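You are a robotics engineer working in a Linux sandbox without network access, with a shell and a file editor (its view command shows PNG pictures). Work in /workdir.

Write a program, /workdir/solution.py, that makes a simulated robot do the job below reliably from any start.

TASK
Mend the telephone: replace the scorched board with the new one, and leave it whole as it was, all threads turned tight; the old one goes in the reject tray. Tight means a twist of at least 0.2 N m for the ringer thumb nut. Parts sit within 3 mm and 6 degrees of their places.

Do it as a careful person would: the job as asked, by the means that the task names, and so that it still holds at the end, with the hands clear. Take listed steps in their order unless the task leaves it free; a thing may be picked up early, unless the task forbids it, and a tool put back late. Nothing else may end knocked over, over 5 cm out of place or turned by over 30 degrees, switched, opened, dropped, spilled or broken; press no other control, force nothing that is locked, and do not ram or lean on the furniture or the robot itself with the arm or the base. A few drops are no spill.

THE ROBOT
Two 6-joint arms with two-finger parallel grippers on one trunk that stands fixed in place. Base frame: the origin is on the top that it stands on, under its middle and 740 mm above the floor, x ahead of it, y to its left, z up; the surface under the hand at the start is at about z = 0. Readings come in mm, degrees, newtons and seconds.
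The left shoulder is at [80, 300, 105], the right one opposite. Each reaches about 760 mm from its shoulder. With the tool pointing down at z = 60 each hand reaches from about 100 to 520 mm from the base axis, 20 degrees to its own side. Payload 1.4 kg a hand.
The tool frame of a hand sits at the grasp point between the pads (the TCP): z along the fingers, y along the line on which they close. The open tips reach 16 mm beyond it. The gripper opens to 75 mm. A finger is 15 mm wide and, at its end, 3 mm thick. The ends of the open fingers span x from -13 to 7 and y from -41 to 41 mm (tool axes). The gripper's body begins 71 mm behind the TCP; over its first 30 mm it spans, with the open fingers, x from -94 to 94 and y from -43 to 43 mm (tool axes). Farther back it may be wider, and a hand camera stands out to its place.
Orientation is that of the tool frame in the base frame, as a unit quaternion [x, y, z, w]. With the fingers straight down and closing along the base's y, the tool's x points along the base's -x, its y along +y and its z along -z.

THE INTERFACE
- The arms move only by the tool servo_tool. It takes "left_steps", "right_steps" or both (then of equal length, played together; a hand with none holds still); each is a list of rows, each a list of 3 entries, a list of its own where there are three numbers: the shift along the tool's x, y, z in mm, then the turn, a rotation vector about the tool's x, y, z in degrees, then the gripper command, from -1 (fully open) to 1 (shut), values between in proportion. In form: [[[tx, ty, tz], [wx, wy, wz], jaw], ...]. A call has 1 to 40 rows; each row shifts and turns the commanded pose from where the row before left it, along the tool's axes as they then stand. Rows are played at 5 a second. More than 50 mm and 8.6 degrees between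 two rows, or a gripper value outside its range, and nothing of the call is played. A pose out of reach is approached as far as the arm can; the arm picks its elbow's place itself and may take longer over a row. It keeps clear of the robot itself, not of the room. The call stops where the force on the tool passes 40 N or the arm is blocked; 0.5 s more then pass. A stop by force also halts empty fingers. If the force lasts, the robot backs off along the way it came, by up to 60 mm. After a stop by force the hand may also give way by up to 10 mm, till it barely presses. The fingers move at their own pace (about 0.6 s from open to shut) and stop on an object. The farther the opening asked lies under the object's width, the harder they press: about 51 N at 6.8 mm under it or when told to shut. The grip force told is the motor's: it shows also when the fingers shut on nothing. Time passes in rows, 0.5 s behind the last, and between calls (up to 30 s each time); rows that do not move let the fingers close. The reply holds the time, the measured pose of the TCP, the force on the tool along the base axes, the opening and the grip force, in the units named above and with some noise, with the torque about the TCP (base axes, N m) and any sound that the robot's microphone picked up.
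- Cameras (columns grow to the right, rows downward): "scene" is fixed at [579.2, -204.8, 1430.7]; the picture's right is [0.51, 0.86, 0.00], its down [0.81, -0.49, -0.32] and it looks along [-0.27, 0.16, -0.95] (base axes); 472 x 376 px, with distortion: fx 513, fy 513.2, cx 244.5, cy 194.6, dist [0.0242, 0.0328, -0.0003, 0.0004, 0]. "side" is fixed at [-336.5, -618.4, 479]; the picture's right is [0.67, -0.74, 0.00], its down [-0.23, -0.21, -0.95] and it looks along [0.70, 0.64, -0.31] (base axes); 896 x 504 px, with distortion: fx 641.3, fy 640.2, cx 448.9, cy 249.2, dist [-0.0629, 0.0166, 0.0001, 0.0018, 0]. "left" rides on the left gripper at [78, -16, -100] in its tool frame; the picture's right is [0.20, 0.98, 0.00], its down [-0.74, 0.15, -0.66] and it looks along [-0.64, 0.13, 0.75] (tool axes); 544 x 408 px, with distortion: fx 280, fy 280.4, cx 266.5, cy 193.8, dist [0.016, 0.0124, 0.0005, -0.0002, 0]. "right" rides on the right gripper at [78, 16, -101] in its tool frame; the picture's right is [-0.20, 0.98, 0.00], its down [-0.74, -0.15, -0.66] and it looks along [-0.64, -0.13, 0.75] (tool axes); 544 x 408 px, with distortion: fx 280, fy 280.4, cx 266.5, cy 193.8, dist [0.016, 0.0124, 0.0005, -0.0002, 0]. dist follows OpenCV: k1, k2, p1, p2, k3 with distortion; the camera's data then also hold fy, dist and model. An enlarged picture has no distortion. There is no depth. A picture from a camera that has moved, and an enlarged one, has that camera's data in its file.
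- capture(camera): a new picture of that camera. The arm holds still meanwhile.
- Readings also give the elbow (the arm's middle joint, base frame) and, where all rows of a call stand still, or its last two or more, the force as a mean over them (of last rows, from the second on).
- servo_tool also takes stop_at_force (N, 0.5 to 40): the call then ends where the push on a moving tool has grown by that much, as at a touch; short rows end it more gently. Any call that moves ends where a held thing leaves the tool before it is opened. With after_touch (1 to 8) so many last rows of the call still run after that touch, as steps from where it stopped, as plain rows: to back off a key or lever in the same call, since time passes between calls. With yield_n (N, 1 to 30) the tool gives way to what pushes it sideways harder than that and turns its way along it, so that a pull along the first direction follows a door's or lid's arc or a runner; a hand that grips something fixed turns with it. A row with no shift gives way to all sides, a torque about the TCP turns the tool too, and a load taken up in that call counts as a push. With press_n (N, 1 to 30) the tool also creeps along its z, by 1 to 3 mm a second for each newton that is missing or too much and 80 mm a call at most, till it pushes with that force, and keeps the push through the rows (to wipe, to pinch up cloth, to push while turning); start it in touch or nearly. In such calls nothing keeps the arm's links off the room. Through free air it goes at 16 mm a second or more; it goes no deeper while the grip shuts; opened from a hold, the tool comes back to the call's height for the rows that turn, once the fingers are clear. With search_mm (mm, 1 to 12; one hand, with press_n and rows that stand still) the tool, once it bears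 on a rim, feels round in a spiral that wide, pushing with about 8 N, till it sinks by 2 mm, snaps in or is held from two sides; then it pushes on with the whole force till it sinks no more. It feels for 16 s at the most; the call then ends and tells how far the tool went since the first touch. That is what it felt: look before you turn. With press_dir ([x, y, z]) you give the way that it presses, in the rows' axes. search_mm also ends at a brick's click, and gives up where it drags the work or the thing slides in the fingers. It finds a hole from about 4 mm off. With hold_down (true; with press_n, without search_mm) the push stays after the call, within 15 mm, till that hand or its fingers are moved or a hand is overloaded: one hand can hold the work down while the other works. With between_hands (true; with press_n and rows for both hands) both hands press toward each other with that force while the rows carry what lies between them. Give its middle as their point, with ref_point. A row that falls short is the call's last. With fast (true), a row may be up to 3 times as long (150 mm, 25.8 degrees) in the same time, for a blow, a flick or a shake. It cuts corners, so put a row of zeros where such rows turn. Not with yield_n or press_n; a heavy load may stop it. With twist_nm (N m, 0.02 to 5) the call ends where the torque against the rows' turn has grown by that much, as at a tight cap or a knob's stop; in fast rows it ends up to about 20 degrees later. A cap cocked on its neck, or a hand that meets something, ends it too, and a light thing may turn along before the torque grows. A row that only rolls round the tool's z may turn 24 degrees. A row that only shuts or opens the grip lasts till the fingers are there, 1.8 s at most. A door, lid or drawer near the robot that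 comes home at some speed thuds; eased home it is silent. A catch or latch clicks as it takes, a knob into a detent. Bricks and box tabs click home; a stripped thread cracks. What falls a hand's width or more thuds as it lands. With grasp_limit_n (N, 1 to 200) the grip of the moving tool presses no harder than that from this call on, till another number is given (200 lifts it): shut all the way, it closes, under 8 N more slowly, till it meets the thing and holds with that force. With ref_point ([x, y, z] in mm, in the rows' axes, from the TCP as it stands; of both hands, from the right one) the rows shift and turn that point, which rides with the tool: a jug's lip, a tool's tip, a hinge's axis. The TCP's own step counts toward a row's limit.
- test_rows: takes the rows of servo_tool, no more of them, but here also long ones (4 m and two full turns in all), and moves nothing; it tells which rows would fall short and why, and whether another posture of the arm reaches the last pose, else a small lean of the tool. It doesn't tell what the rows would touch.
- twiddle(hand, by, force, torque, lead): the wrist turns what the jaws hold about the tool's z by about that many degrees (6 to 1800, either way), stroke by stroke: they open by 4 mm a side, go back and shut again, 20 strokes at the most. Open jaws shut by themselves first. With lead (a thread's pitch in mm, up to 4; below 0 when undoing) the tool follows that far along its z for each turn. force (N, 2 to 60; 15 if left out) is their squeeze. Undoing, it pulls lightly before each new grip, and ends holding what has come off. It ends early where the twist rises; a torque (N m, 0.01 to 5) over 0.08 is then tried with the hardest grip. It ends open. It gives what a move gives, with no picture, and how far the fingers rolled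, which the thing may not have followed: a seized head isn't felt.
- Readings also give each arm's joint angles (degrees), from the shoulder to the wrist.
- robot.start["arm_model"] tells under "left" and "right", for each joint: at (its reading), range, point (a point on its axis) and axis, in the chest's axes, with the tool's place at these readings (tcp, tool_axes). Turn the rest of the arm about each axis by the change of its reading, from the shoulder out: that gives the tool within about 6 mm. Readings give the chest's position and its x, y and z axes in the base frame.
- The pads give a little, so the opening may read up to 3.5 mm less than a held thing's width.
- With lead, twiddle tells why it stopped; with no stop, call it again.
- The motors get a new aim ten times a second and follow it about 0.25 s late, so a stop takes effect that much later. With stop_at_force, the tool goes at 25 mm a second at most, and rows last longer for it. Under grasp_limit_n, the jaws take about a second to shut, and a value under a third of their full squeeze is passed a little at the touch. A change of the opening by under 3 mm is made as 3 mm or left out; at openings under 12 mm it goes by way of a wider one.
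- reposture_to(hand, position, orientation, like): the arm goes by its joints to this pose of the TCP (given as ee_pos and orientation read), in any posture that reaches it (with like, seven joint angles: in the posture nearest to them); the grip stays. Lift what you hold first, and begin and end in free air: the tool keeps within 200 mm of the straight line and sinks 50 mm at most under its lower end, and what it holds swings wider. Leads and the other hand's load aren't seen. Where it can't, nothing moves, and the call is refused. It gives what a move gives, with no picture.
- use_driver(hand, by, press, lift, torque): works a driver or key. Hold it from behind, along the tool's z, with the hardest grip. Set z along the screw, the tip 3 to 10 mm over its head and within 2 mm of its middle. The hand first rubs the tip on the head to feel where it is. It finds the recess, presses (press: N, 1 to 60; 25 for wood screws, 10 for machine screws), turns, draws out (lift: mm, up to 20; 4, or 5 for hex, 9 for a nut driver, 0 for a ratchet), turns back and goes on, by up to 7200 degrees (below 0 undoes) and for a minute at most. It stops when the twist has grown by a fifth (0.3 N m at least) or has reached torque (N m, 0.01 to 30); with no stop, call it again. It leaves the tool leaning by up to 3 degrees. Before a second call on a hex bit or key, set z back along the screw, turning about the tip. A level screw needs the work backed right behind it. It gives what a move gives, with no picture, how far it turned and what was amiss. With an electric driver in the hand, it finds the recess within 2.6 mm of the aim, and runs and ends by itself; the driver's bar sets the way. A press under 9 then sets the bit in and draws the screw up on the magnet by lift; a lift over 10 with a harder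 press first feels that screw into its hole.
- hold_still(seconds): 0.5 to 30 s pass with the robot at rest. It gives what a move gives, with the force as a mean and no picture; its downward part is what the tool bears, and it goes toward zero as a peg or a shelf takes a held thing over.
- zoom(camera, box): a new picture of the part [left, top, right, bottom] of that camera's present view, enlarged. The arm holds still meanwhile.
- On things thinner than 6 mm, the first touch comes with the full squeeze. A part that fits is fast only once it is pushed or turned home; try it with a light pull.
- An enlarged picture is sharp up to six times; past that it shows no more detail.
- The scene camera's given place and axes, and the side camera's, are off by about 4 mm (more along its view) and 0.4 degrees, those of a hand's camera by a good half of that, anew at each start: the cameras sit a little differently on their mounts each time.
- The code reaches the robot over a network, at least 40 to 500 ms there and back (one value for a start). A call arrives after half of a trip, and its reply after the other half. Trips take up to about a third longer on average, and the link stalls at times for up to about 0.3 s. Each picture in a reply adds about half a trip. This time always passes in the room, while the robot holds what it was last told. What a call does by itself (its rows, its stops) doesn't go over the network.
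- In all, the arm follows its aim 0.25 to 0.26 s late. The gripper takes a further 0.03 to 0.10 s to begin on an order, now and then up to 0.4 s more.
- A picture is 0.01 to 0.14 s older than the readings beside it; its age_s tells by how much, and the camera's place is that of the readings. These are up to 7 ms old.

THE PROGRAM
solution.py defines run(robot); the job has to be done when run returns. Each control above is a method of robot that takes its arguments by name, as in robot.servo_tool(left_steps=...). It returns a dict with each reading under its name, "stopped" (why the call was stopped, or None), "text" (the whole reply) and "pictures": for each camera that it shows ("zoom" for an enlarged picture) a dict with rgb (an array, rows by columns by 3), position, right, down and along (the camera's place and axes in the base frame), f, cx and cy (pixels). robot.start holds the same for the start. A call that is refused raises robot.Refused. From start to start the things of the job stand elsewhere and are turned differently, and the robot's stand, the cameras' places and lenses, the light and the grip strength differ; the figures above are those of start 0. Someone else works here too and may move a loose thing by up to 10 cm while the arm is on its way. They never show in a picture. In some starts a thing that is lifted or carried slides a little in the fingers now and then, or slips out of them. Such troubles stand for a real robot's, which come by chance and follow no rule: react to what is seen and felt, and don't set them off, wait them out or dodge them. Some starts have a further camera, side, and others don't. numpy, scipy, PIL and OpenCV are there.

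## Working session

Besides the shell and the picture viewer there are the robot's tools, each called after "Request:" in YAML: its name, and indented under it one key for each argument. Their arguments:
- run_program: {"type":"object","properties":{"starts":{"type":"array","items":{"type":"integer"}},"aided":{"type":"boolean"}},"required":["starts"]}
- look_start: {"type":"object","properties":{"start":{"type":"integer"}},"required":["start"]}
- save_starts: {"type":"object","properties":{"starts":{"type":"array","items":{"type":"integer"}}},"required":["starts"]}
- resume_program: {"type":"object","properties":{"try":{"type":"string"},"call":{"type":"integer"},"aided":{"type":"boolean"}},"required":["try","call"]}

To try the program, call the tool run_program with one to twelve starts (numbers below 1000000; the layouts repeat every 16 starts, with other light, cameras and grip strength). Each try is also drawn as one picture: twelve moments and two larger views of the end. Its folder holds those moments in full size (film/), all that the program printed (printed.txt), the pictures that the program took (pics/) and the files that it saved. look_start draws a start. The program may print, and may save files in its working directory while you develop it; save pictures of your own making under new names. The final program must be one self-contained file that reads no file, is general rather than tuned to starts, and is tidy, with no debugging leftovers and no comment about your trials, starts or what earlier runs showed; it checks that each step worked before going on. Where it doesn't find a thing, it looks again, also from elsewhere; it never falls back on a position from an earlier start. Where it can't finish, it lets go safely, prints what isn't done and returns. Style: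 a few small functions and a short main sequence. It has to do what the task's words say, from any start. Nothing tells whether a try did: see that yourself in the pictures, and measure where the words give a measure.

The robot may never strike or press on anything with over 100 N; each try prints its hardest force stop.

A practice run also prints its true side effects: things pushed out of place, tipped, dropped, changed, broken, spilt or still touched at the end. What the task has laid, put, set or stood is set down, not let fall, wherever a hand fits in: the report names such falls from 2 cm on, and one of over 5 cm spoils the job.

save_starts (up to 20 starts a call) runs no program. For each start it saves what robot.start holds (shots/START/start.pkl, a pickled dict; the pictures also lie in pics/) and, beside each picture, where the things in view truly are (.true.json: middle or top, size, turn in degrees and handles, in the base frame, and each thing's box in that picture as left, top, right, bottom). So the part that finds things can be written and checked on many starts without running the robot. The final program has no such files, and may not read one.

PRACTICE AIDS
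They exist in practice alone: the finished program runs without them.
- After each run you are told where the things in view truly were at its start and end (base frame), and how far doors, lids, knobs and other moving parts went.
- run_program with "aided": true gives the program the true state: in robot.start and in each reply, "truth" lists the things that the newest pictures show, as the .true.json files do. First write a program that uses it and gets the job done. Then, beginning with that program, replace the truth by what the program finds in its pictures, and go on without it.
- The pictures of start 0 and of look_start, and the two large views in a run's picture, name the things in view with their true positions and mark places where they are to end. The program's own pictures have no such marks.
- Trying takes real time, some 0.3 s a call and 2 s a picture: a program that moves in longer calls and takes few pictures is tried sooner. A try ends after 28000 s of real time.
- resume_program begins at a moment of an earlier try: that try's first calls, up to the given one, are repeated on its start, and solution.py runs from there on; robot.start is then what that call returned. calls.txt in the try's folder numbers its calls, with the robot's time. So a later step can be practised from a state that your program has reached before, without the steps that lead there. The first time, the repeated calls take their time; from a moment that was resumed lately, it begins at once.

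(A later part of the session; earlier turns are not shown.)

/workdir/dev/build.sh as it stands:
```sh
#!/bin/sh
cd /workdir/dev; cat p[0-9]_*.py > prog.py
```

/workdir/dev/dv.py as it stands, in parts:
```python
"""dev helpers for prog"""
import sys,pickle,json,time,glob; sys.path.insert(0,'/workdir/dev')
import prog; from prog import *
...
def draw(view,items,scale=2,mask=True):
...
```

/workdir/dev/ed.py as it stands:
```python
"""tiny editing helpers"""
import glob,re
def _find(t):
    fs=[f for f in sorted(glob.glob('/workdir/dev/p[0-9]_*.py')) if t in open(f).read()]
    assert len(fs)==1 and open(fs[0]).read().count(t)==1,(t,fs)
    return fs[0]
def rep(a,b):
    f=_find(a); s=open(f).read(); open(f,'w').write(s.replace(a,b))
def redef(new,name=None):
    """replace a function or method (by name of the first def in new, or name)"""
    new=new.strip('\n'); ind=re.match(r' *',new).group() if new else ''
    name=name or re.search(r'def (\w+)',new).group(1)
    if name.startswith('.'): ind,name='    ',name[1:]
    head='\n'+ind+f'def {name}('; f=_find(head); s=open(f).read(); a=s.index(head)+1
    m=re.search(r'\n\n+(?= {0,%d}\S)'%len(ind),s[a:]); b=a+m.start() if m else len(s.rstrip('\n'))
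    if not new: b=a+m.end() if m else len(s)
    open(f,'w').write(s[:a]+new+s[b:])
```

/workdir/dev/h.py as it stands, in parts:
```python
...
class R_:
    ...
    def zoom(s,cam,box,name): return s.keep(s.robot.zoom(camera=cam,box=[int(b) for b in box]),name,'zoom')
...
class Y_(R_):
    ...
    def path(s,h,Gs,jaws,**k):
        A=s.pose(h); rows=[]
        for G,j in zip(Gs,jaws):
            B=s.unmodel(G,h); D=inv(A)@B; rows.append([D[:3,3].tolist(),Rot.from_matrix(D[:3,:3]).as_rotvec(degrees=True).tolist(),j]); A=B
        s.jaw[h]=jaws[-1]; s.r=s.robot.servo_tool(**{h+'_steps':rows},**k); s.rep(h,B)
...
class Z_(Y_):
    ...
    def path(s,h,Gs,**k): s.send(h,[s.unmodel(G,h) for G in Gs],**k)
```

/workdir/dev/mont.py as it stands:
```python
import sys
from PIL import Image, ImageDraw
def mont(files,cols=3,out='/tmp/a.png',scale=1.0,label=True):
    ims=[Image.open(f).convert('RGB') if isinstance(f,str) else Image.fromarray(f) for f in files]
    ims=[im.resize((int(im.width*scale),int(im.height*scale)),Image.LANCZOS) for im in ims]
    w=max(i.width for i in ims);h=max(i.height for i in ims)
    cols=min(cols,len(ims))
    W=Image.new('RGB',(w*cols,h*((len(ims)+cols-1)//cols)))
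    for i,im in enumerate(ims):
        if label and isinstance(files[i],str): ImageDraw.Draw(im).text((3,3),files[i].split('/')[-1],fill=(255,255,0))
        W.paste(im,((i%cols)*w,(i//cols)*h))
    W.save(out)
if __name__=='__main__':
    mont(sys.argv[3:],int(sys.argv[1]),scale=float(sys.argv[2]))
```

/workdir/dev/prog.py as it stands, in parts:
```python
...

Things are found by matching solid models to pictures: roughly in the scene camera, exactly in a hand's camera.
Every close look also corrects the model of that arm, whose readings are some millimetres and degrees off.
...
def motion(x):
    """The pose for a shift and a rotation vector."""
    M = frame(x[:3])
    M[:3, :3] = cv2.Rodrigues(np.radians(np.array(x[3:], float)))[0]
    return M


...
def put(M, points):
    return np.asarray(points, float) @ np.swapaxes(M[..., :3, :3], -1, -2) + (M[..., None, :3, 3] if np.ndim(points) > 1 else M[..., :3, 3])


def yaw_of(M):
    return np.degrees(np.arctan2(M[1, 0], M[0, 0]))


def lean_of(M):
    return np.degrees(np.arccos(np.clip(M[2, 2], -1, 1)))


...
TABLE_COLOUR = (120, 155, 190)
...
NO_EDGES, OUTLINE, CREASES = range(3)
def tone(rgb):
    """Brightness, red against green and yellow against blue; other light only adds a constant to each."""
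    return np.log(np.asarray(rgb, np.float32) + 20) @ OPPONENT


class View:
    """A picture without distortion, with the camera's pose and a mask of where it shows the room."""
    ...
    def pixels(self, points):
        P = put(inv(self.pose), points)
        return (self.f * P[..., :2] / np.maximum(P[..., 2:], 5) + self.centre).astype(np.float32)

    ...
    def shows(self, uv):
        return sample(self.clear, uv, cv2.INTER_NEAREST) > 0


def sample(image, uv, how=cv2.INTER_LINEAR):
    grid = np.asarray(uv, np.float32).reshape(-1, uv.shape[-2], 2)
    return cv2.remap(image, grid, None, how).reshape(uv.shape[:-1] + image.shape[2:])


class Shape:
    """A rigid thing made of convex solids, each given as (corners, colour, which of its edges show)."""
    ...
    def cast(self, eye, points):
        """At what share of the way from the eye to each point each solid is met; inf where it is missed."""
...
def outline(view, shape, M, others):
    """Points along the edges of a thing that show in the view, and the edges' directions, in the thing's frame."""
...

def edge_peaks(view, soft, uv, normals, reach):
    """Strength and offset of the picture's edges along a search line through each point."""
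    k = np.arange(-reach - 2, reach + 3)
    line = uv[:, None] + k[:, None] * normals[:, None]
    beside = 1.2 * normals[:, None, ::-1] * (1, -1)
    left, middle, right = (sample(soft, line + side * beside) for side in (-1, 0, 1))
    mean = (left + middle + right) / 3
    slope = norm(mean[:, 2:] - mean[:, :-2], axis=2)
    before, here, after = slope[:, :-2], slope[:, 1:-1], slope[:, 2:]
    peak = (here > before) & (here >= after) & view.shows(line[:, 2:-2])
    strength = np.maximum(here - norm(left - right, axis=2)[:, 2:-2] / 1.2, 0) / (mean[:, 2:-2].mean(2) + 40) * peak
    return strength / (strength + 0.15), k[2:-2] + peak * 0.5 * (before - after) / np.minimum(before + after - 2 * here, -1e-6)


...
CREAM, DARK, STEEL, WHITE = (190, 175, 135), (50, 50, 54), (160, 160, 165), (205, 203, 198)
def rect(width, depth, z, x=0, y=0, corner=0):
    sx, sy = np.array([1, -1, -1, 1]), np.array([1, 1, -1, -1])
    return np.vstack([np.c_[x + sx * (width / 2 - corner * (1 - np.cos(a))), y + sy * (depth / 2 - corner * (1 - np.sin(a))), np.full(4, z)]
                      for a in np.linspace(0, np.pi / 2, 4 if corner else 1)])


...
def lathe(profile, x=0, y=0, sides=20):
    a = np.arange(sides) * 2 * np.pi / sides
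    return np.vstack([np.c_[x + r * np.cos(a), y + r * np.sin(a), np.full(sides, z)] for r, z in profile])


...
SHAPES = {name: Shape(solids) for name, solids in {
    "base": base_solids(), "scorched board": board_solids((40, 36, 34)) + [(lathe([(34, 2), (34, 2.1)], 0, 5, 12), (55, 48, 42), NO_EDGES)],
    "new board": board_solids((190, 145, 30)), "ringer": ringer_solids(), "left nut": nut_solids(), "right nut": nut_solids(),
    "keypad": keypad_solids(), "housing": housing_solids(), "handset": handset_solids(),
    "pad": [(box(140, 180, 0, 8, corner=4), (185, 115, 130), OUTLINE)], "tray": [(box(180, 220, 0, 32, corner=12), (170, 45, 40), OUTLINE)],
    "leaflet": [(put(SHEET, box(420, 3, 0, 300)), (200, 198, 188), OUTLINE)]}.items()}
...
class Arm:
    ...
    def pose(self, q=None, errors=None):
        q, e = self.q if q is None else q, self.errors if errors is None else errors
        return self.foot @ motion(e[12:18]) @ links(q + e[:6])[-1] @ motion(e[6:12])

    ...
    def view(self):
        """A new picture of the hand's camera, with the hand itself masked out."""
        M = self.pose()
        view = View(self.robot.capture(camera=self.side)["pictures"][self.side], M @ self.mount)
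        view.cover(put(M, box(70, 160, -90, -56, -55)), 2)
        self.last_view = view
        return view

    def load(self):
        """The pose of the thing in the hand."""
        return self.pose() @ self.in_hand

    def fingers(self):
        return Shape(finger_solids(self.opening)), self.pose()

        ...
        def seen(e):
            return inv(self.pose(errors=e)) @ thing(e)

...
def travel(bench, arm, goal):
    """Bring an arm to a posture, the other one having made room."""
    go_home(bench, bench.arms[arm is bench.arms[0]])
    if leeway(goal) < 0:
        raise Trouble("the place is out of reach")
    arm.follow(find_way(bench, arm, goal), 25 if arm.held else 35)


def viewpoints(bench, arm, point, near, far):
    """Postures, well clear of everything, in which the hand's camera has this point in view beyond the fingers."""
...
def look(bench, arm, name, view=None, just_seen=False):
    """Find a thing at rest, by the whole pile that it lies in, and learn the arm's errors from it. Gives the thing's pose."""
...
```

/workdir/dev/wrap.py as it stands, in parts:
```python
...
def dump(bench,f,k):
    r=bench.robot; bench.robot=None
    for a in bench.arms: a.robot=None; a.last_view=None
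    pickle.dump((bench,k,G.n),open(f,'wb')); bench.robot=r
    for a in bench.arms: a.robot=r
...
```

View /tmp/a.png

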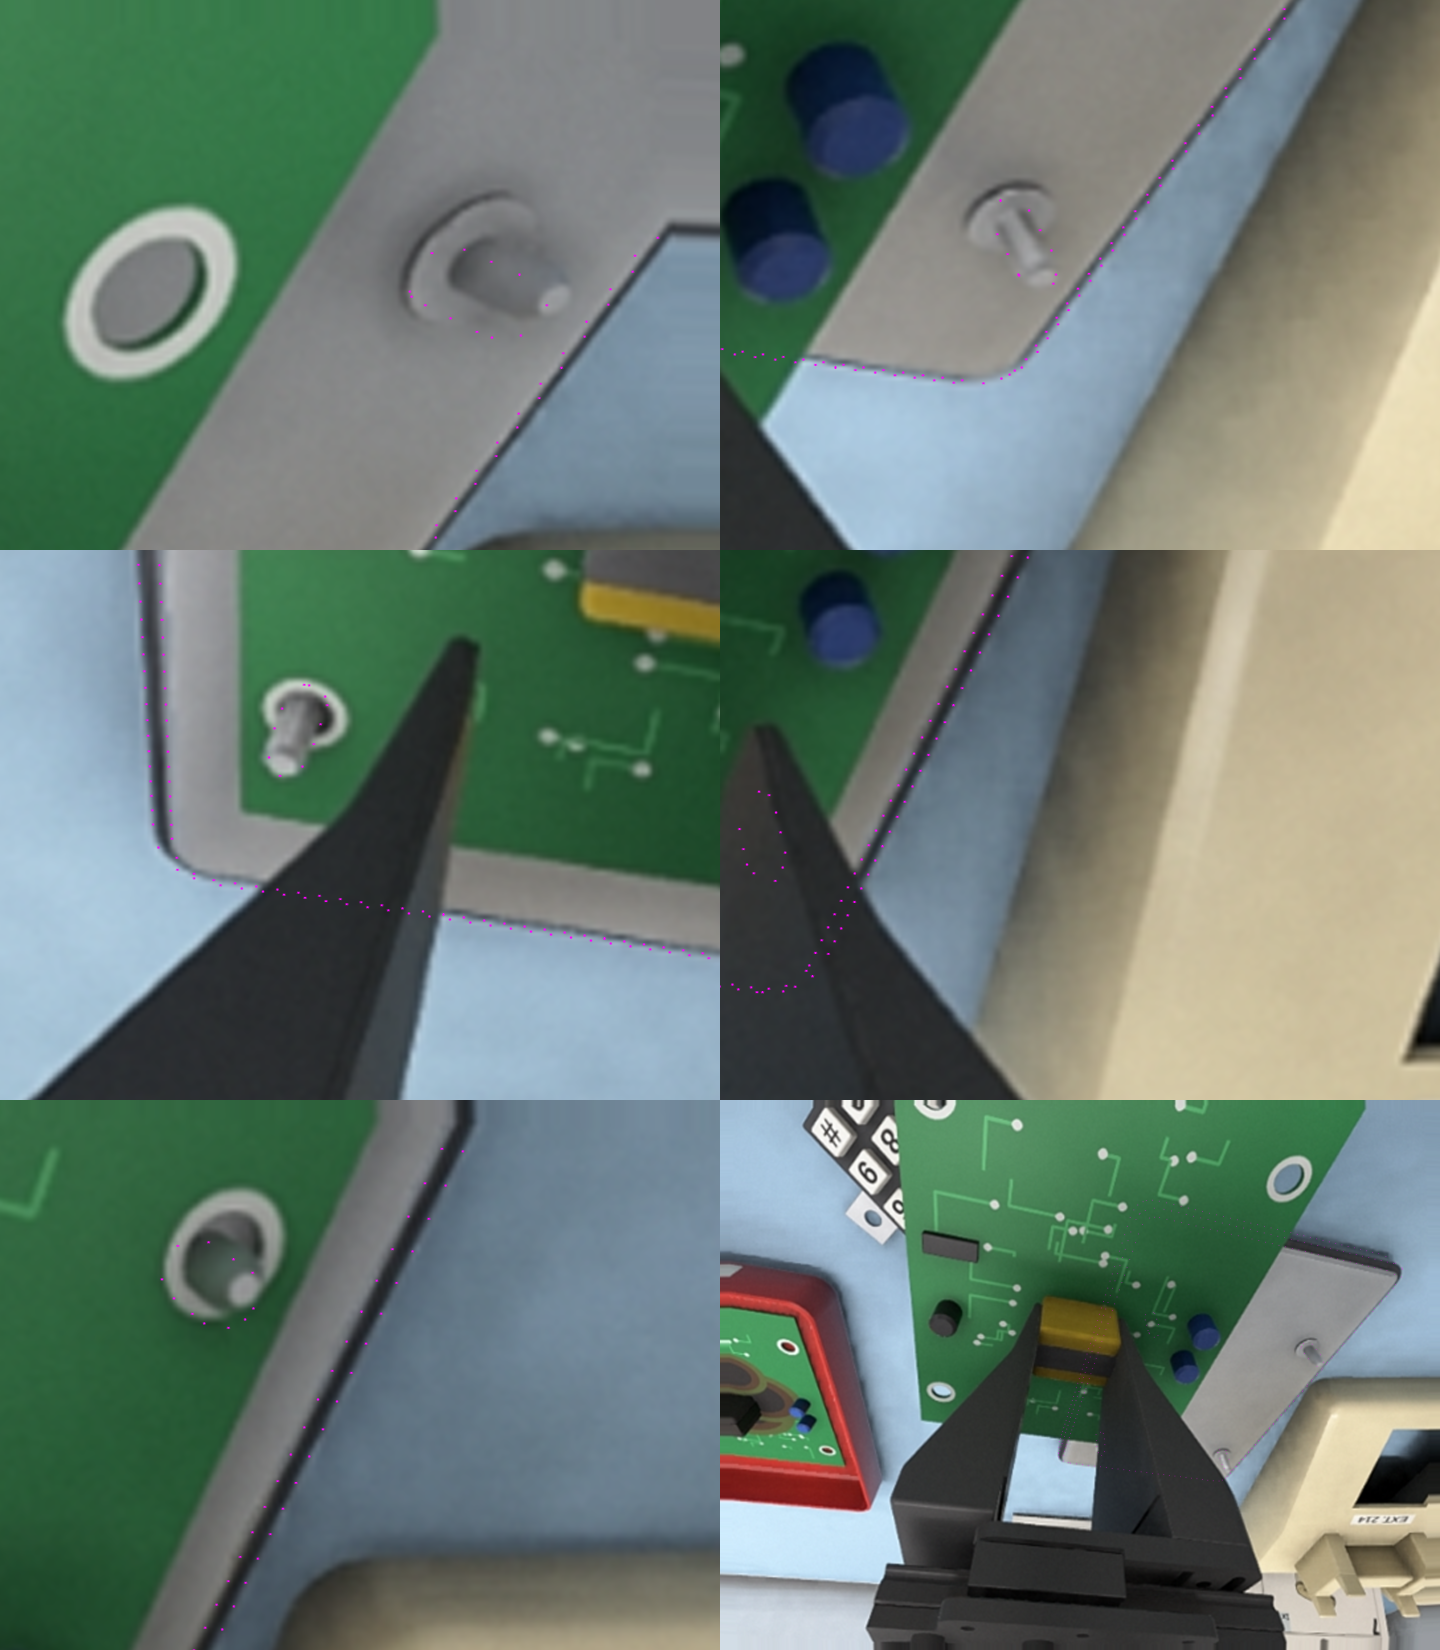

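```bash
cd /workdir; cat > solution.py <<'E'
import sys; sys.path.insert(0,'/workdir/dev')
from dv import *
def run(robot):
    b,k,n=pickle.load(open('/workdir/runs/026_start0/state8.pkl','rb')); b.robot=robot
    for a in b.arms: a.robot=robot
    a=b.arms[0]; out=[]; a.jaws=75
    Q=viewpoints(b,a,put(b.poses['base'],(0,0,15)),150,260); been=[]
    for k in range(6):
        nov=np.min([norm(Q-q,axis=1) for q in been],axis=0) if been else -norm(Q-a.q,axis=1)
        travel(b,a,Q[nov.argmax()]); been.append(a.q); v=a.view(); P=a.pose(); look(b,a,'base',v)
        zs=[]
        for pt in ((-52,-50,20),(52,62,20),(52,-50,20),(-52,62,20)):
            u=v.pixels(put(v.pose@inv(a.pose()@a.mount)@b.poses['base'],pt))
            if 60<u[0]<484 and 45<u[1]<300 and k<3:
                zs.append((pt,robot.zoom(camera='left',box=[int(u[0]-56),int(u[1]-42),int(u[0]+56),int(u[1]+42)])['pictures']['zoom']))
        v.pose=a.pose()@a.mount
        out.append((v,a.fingers(),b.poses['base'],zs))
    pickle.dump(out,open('bare.pkl','wb'))
E
```

```text
(no output)
```

Request:
resume_program:
  try: "runs/026_start0"
  call: 411
  aided: true

```text
start 0: the program ran to its end; ended at 855 s after 21 calls; force stops 0; side effects: none; picture: runs/028_start0/film.png
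truly, at the start (base frame, mm): telephone base middle [270.0, 72.0, 16.0], turned -91.0 degrees; new board middle [262.0, 423.0, 20.0], turned -88.0 degrees; telephone keypad middle [220.0, 73.0, 41.0], turned -91.0 degrees; telephone handset middle [322.0, 71.0, 95.0], turned -91.0 degrees; telephone housing middle [270.0, 72.0, 62.0], turned -91.0 degrees; reject tray top [345.0, -250.0, 4.0], turned -90.0 degrees; reject tray middle [345.0, -250.0, 16.0], turned -90.0 degrees; leaflet middle [576.0, 180.0, 133.0], turned -87.0 degrees; antistatic pad middle [262.0, 422.0, 4.0], turned -91.0 degrees; closure cover middle [365.0, -505.0, 22.0], turned 0.0 degrees; cover thumb nut middle [359.0, -640.0, 8.0], turned 90.0 degrees; tray thumb nut middle [485.0, -640.0, 8.0], turned 90.0 degrees; cover thumb nut middle [297.0, -640.0, 8.0], turned 90.0 degrees; cover thumb nut middle [235.0, -640.0, 8.0], turned 90.0 degrees
truly, at the end (base frame, mm): telephone base middle [269.0, 72.0, 16.0], turned -91.0 degrees; new board middle [262.0, 423.0, 20.0], turned -88.0 degrees; bell ringer middle [125.0, -464.0, 12.0], turned 53.0 degrees; telephone keypad middle [156.0, -102.0, 21.0], turned -39.0 degrees; telephone handset middle [474.0, 513.0, 24.0], turned -26.0 degrees; ringer thumb nut middle [-1.0, 482.0, 18.0], turned -154.0 degrees; ringer thumb nut middle [111.0, 463.0, 18.0], turned 20.0 degrees; telephone housing middle [344.0, 261.0, 50.0], turned -78.0 degrees; scorched board middle [346.0, -251.0, 16.0], turned -90.0 degrees; reject tray top [345.0, -250.0, 4.0], turned -90.0 degrees; reject tray middle [345.0, -250.0, 16.0], turned -90.0 degrees; leaflet middle [576.0, 180.0, 133.0], turned -87.0 degrees; closure cover middle [365.0, -505.0, 22.0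], turned 0.0 degrees; antistatic pad middle [262.0, 422.0, 4.0], turned -91.0 degrees; cover thumb nut middle [235.0, -640.0, 8.0], turned 90.0 degrees; cover thumb nut middle [297.0, -640.0, 8.0], turned 90.0 degrees
```

```bash
cd /workdir/dev; cat > t19.py <<'E'
from dv import *
o=pickle.load(open('../runs/028_start0/bare.pkl','rb')); ims=[]
for v,fi,M,zs in o: ims.append(draw(v,[(SHAPES['base'],M),fi],1,False))
for v,fi,M,zs in o:
    print(M[:3,3],yaw_of(M),[z[0] for z in zs])
    for pt,z in zs: ims.append(cv2.resize(z['rgb'],(544,408),interpolation=cv2.INTER_AREA))
mont(ims[:12],3)
E
python3 t19.py; sed -n 1,60p ba.py
```

```text
[273.94  58.     0.  ] -92.05716566924302 [(52, 62, 20), (-52, 62, 20)]
[273.86  61.18   0.  ] -91.90681939615095 [(-52, -50, 20), (52, 62, 20), (52, -50, 20)]
[272.52  60.43   0.  ] -91.6896352775137 [(-52, -50, 20), (52, 62, 20), (-52, 62, 20)]
[273.26  61.29   0.  ] -91.90557972322647 []
[272.44  61.55   0.  ] -91.65111735230435 []
[273.19  60.75   0.  ] -91.83553292956245 []
import sys,pickle,time,json; sys.path.insert(0,'/workdir/dev')
from models import *
import models
from mont import mont
from h import pose,diff
def load(path,hand='left'):
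    p=pickle.load(open(f'/workdir/runs/{path}.pkl','rb')); v=View(p); v.p=p; v.name=path; v.oth=[]; v.tool=None
    for h in('left','right'):
        Tt=pose(p['read'],h)
        if np.linalg.norm(Tt[:3,3]-v.pose[:3,3])<140:
            v.tool=inv(v.pose)@Tt; v.hand=h; v.oth=[(Shape(fingers(p['read'][h+'_opening'])),v.tool,2)]
    return v
def init(v,names,W,rad=24,rim=12,slack=(10,5)):
    S=Shape(solids(names)); M=inv(v.pose)@W
    sc,M=scan(v,S,M,rad,[-6,-3,0,3,6],2,v.oth,rim=rim)
    k=max(1,v.f/np.linalg.norm(M[:3,3])/2)
    M,q,N,H=fit(v,S,M,v.oth,slack=slack,reaches=[int(r*k) for r in(10,6,3)]); return [v,names,M]
def ba(obs,free,reaches=(8,6,5,4,3,3,3),prior=2.0):
    P=dict(P0); start=dict(P0)
    for reach in reaches:
        n=len(free); A=np.eye(n)/prior**2; b=-np.array([P[k]-start[k] for k in free])/prior**2; keep=[]; cache={}; qs=[]
        for o in obs:
            v,names,M=o; key=tuple(names)
            if key not in cache:
                S=Shape(solids(names,P)); cache[key]=S,np.array([(np.vstack([q for q,_,_ in solids(names,{**P,k:P[k]+1e-3})])-S.points)*1e3 for k in free])
            S,dP=cache[key]; k_=max(1,v.f/np.linalg.norm(M[:3,3])/3); R=int(round(reach*k_))
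            M,q,N,H=fit(v,S,M,v.oth,reaches=(R,)); o[2]=M; qs.append(q)
            Pp,D,(ia,ib,t,_)=outline(v,S,M,v.oth); C,uv,nn,st,off=match(v,M,Pp,D,R)
            g=(np.c_[nn,-(nn*C[:,:2]).sum(1)/C[:,2]]*v.f/C[:,2:])@M[:3,:3]; mid=S.points.mean(0)
            J=np.c_[g,np.cross(Pp-mid,g)]; K=((dP[:,ia]*(1-t)+dP[:,ib]*t)*g).sum(2).T
            w=st*np.exp(-.5*(off/(R*.45))**2); k=w.argmax(1); r=np.arange(len(k)); w=w[r,k]/4/k_**2; e=off[r,k]
            Hj=np.linalg.inv((J*w[:,None]).T@J+np.diag([1e-2]*3+[100]*3)); B=(K*w[:,None]).T@J
            A+=(K*w[:,None]).T@K-B@Hj@B.T; b+=K.T@(w*e)-B@Hj@(J.T@(w*e))
        x=np.linalg.solve(A,b)
        for k,d in zip(free,x): P[k]=round(float(P[k]+d),2)
        print(reach,round(np.mean(qs),3),round(abs(x).max(),2))
    print({k:(start[k],P[k]) for k in free}); P0.update(P); return P
def save(): json.dump(P0,open('/workdir/dev/params.json','w'))
def show(o,scale=1): return draw(o[0],[(Shape(solids(o[1])),o[2])],scale,o[0].oth)
```

View /tmp/a.png

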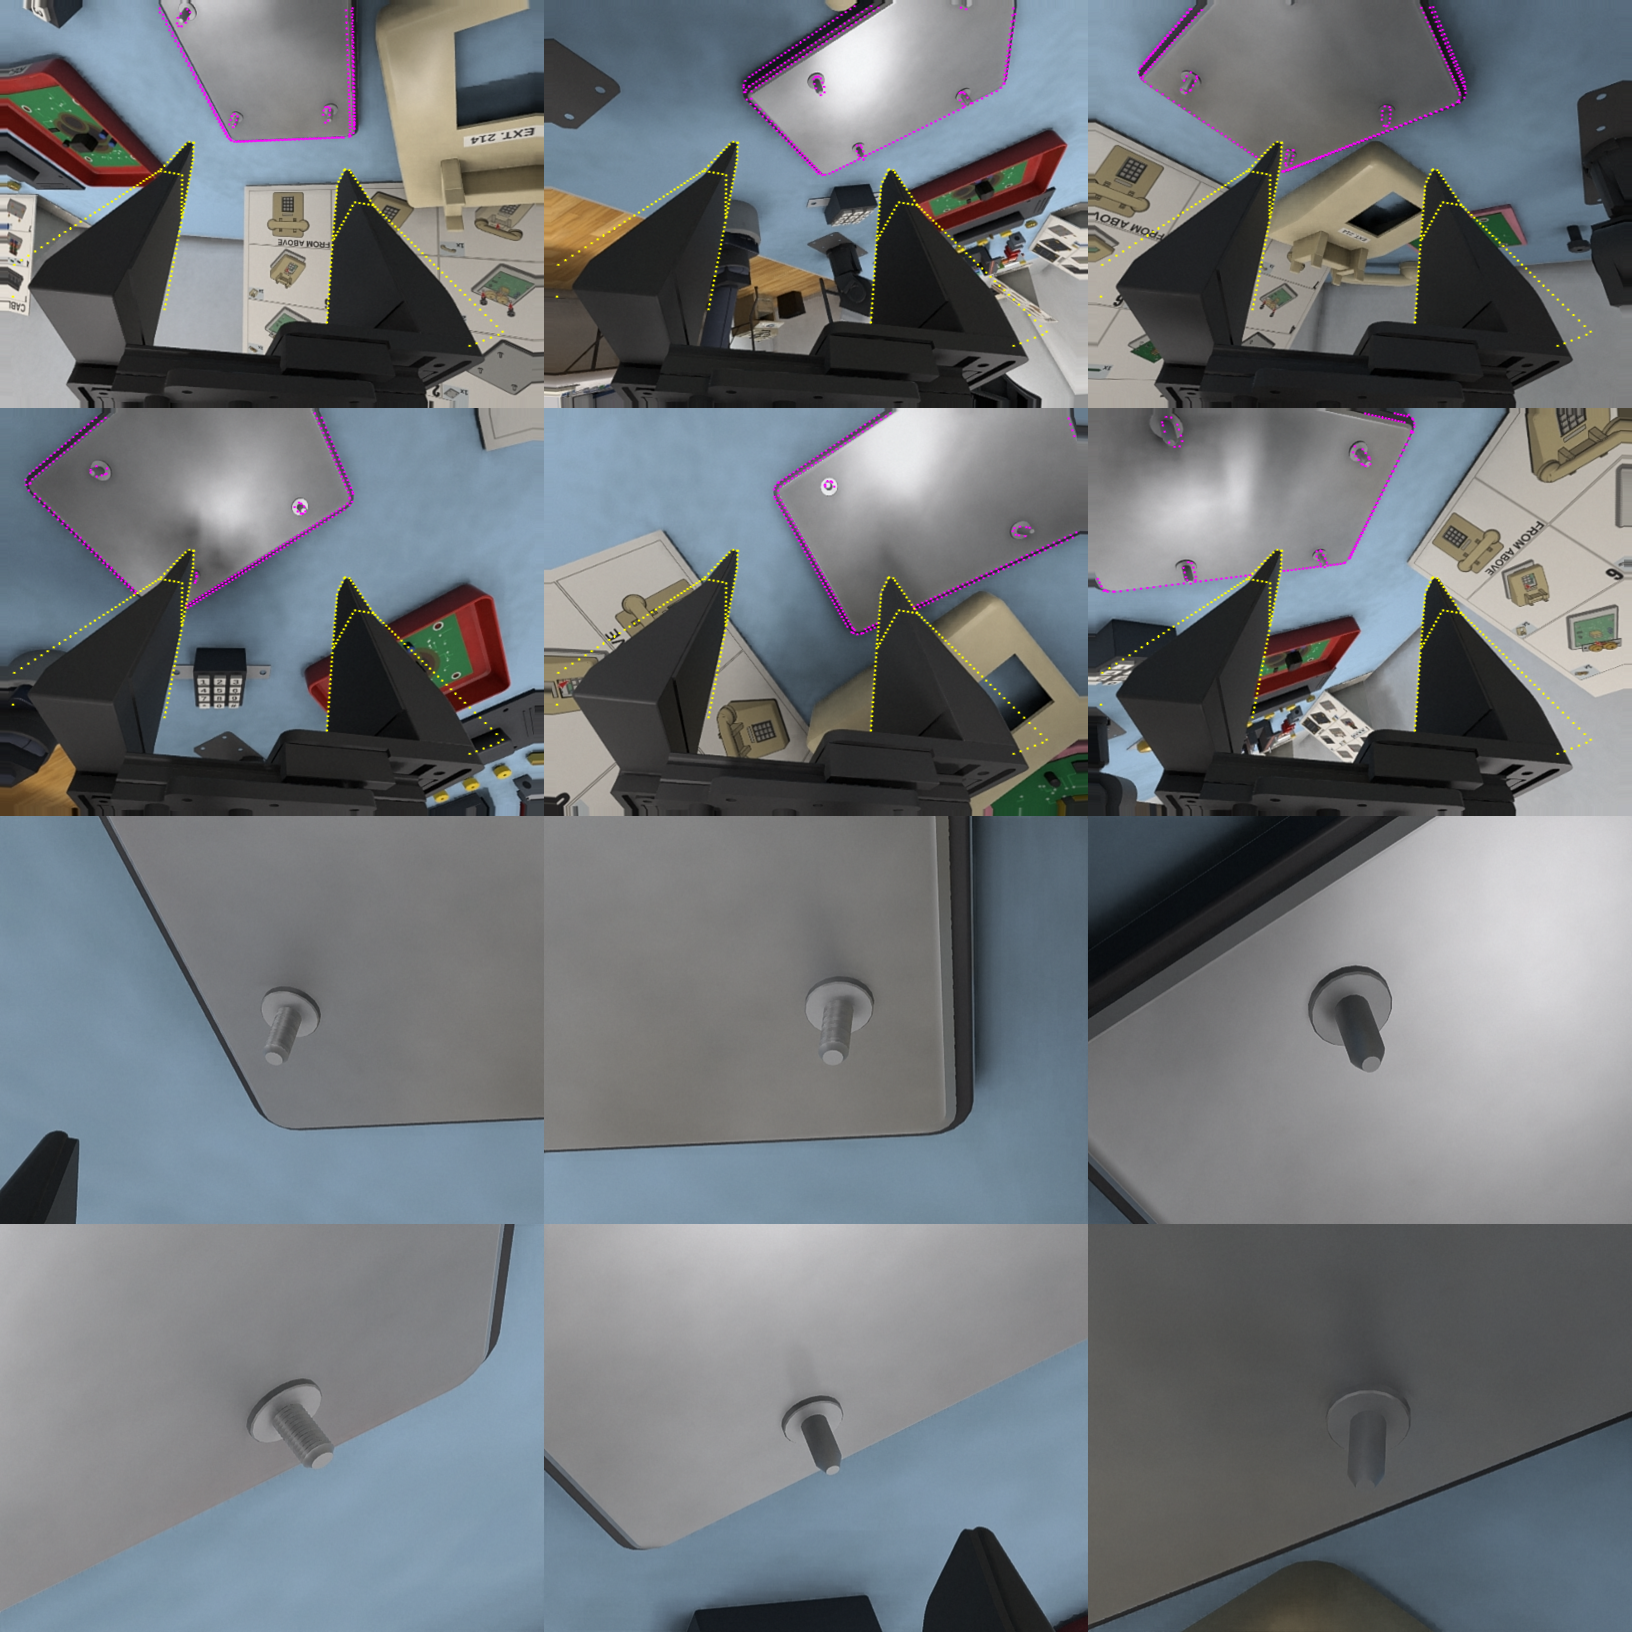

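```bash
cd /workdir/dev; cat > ba2.py <<'E'
from dv import *
from scipy.spatial import cKDTree
def ba(groups,make,P,free,reaches=(6,5,4,3,3,3,2.5,2.5),prior=2.):
    """groups: [[views],others,M]"""
    P=dict(P); P0=dict(P); n=len(free)
    for reach in reaches:
        S=Shape(make(P)); dP=np.array([(np.vstack([q for q,_,_ in make({**P,k:P[k]+1e-3})])-S.points)*1e3 for k in free]); tree=cKDTree(S.points)
        ia,ib=tree.query(S.edges[:,:3])[1],tree.query(S.edges[:,3:6])[1]; A_,D_=S.edges[:,:3],S.edges[:,3:6]-S.edges[:,:3]
        N=n+6*len(groups); H=np.diag([1/prior**2]*n+[1/25]*(N-n)); b=np.zeros(N); b[:n]=[-(P[k]-P0[k])/prior**2 for k in free]; qs=[]
        for g,(views,others,M) in enumerate(groups):
            for v in views:
                z=v.f/280; R=int(round(reach*max(1,z*.6))); Pp,al=outline(v,S,M,others)
                if len(Pp)<5: continue
                t=np.clip(((Pp[:,None]-A_)*D_).sum(2)/(D_**2).sum(1),0,1); k=norm(A_+t[...,None]*D_-Pp[:,None],axis=2).argmin(1); t=t[np.arange(len(k)),k][:,None]
                soft=cv2.GaussianBlur(v.rgb.astype(np.float32),(0,0),.7); uv=v.pixels(put(M,Pp)); seen=inv(v.pose)@M
                nn=(v.pixels(put(M,Pp+.3*al))-uv)[:,::-1]*(1,-1); nn/=norm(nn,axis=1)[:,None]+1e-9
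                st,off=edge_peaks(v,soft,uv,nn,R); C=put(seen,Pp); pull=(np.c_[nn,-(nn*C[:,:2]).sum(1)/C[:,2]]*v.f/C[:,2:])@seen[:3,:3]
                J=np.zeros((len(Pp),N)); J[:,:n]=((dP[:,ia[k]]*(1-t)+dP[:,ib[k]]*t)*pull).sum(2).T; J[:,n+6*g:n+6*g+6]=np.c_[pull,np.radians(np.cross(Pp,pull))]
                w=st*np.exp(-.5*(off/(R*.45))**2); kk=w.argmax(1); r=np.arange(len(kk)); w=w[r,kk]; e=off[r,kk]; qs.append(w.mean()); w=w/4/z
                H+=(J.T*w)@J; b+=J.T@(w*e)
        x=np.linalg.solve(H,b)
        for k,d in zip(free,x): P[k]+=d
        for g,G in enumerate(groups): G[2]=G[2]@motion(x[n+6*g:n+6*g+6])
    print(round(np.mean(qs),3),{k:round(float(P[k]),2) for k in free}); return P
E
cat > t20.py <<'E'
from ba2 import *
o=pickle.load(open('../runs/028_start0/bare.pkl','rb'))
G=[[[v]+[View(z,v.pose) for _,z in zs],[fi],M] for v,fi,M,zs in o]
def make(P):
    posts=[(lathe([(P['pr'],18),(P['pr'],z),(r,32)],x,y,12),STEEL,OUTLINE) for x in(-52,52) for y,z,r in((-50,P['z1'],P['r1']),(62,P['z2'],P['r2']))]
    posts+=[(lathe([(P['cr'],P['pz']),(P['cr'],18)],x,y,16),STEEL,CREASES) for x in(-52,52) for y in(-50,62)]
    return [(np.vstack([rect(P['bw0'],P['bd0'],0,corner=P['bc']),rect(156,216,P['bz'],corner=P['bc'])]),(45,48,56),CREASES),
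      (np.vstack([rect(P['w0'],P['d0'],P['bz'],corner=P['c']),rect(P['w'],P['d'],P['pz'],corner=P['c'])]),STEEL,OUTLINE)]+posts
P=dict(pr=3,z1=28,r1=1.5,z2=31,r2=2.2,cr=7,pz=16,bw0=156,bd0=216,bc=9.5,bz=12,w0=149,d0=209,w=147,d=207,c=6.5)
P=ba(G,make,P,['pr'],(10,8,8,6,6)); P=ba(G,make,P,list(P)); P=ba(G,make,P,list(P))
ims=[]
for (vs,ot,M),x in zip(G,o):
    print(M[:3,3],yaw_of(M),lean_of(M))
    for v in vs[1:]: ims.append(cv2.resize(draw(v,[(Shape(make(P)),M)],2,False),(760,570),interpolation=cv2.INTER_AREA))
mont(ims[:4],2)
E
python3 t20.py
```

```text
0.642 {'pr': 2.91}
0.575 {'pr': 2.93, 'z1': 28.69, 'r1': 1.14, 'z2': 31.12, 'r2': 2.63, 'cr': 6.75, 'pz': 16.18, 'bw0': 152.5, 'bd0': 212.58, 'bc': 9.5, 'bz': 11.88, 'w0': 148.21, 'd0': 208.22, 'w': 145.85, 'd': 206.47, 'c': 5.54}
0.573 {'pr': 2.93, 'z1': 28.86, 'r1': 1.07, 'z2': 31.13, 'r2': 2.77, 'cr': 6.74, 'pz': 16.32, 'bw0': 152.3, 'bd0': 212.11, 'bc': 9.46, 'bz': 11.93, 'w0': 148.18, 'd0': 208.07, 'w': 145.68, 'd': 206.3, 'c': 5.27}
[277.77  58.06  -4.99] -91.66490466405381 0.1166695815873477
[273.77  63.13   0.82] -91.45056790594757 0.7958607892644305
[272.17  60.59   0.74] -91.49450935863423 0.22442920925727655
[273.33  61.39   0.65] -91.87604044440351 0.5716552410644986
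[272.39  61.39   0.93] -91.39919698228323 0.5582089843697434
[272.04  61.17   0.04] -91.61756954615514 0.9009897245659445
```

View /tmp/a.png

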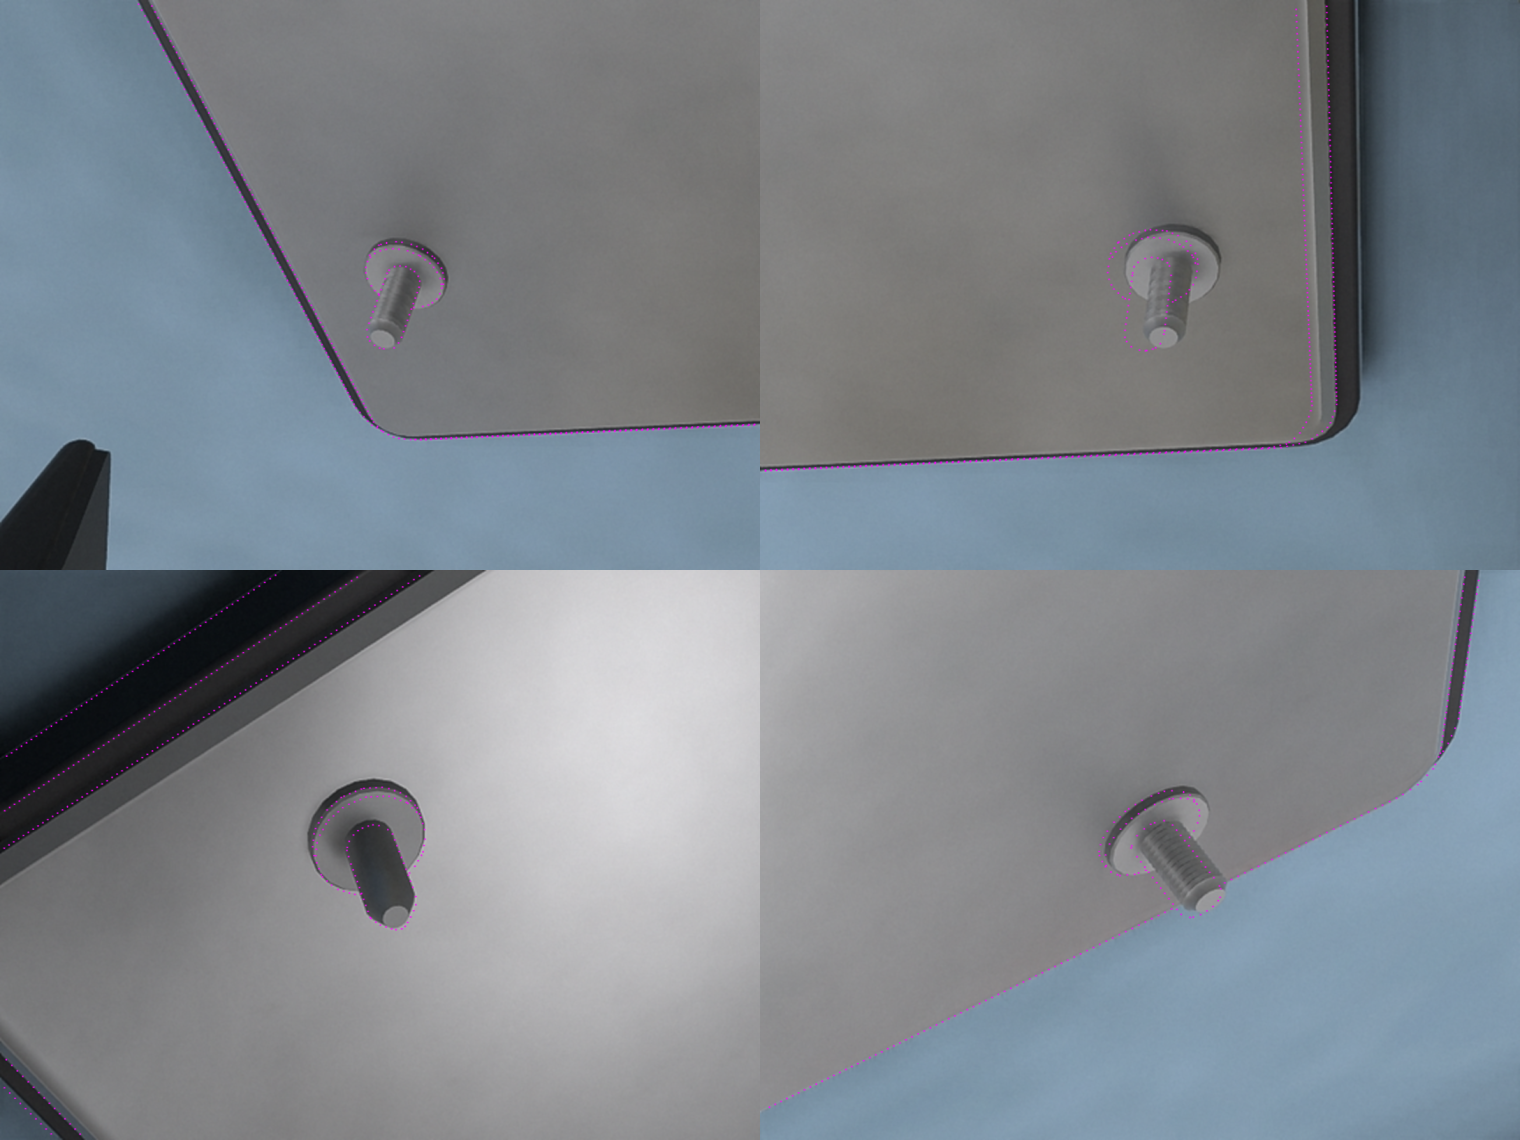

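```bash
cd /workdir/dev; cat > /tmp/e.py <<'E'
import sys; sys.path.insert(0,'/workdir/dev')
from ed import *
redef('''
def contrast(view, shape, M, P, along):
    """Across each edge point: 1 where it goes from very dark to light, -1 where the other way, else 0."""
    eye = put(inv(M), view.pose[:3, 3])
    across = np.cross(along, P - eye)
    met = np.array([shape.cast(eye, P + side * 0.2 * across / norm(across, axis=1)[:, None]) for side in (-1, 1)])
    before, after = np.where(np.isfinite(met.min(2)), shape.tones[met.argmin(2), 0], tone(TABLE_COLOUR)[0])
    return np.sign(after - before) * (abs(after - before) > 0.5)


def edge_peaks(view, soft, uv, normals, signs, reach):
    """Strength and offset of the picture's edges along a search line through each point."""
    k = np.arange(-reach - 2, reach + 3)
    line = uv[:, None] + k[:, None] * normals[:, None]
    beside = 1.2 * normals[:, None, ::-1] * (1, -1)
    left, middle, right = (sample(soft, line + side * beside) for side in (-1, 0, 1))
    mean = (left + middle + right) / 3
    rise = mean[:, 2:] - mean[:, :-2]
    slope = norm(rise, axis=2) * (rise.sum(2) * signs[:, None] >= 0)
    before, here, after = slope[:, :-2], slope[:, 1:-1], slope[:, 2:]
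    peak = (here > before) & (here >= after) & view.shows(line[:, 2:-2])
    strength = np.maximum(here - norm(left - right, axis=2)[:, 2:-2] / 1.2, 0) / (mean[:, 2:-2].mean(2) + 40) * peak
    return strength / (strength + 0.15), k[2:-2] + peak * 0.5 * (before - after) / np.minimum(before + after - 2 * here, -1e-6)
''','edge_peaks')
rep("edge_peaks(view, soft, uv, normals, reach)\n        C","edge_peaks(view, soft, uv, normals, contrast(view, shape, M, P, along), reach)\n        C")
E
python3 /tmp/e.py; sh build.sh; sed -i 's/edge_peaks(v,soft,uv,nn,R)/edge_peaks(v,soft,uv,nn,contrast(v,S,M,Pp,al),R)/' ba2.py; python3 t20.py
```

```text
0.628 {'pr': 2.94}
0.579 {'pr': 2.97, 'z1': 28.39, 'r1': 1.05, 'z2': 30.86, 'r2': 2.62, 'cr': 6.77, 'pz': 16.14, 'bw0': 155.04, 'bd0': 212.9, 'bc': 9.96, 'bz': 11.8, 'w0': 148.0, 'd0': 208.34, 'w': 145.78, 'd': 204.97, 'c': 4.89}
0.59 {'pr': 2.96, 'z1': 28.5, 'r1': 0.76, 'z2': 31.05, 'r2': 2.5, 'cr': 6.8, 'pz': 16.11, 'bw0': 152.5, 'bd0': 212.94, 'bc': 10.13, 'bz': 11.7, 'w0': 148.14, 'd0': 208.28, 'w': 145.66, 'd': 204.82, 'c': 4.07}
[272.32  62.17   0.88] -91.73765099102606 0.16402503044086314
[273.92  63.76   1.64] -91.36482199144 0.9885912706274115
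[272.34  60.75   0.83] -91.66785843904456 0.30544168852368514
[273.23  61.45   1.17] -91.82669902147966 0.5266206482054394
[272.34  61.31   1.42] -91.35145237069972 0.7500668476613055
[271.88  61.16   0.09] -91.75207576796876 0.6956881914993669
```

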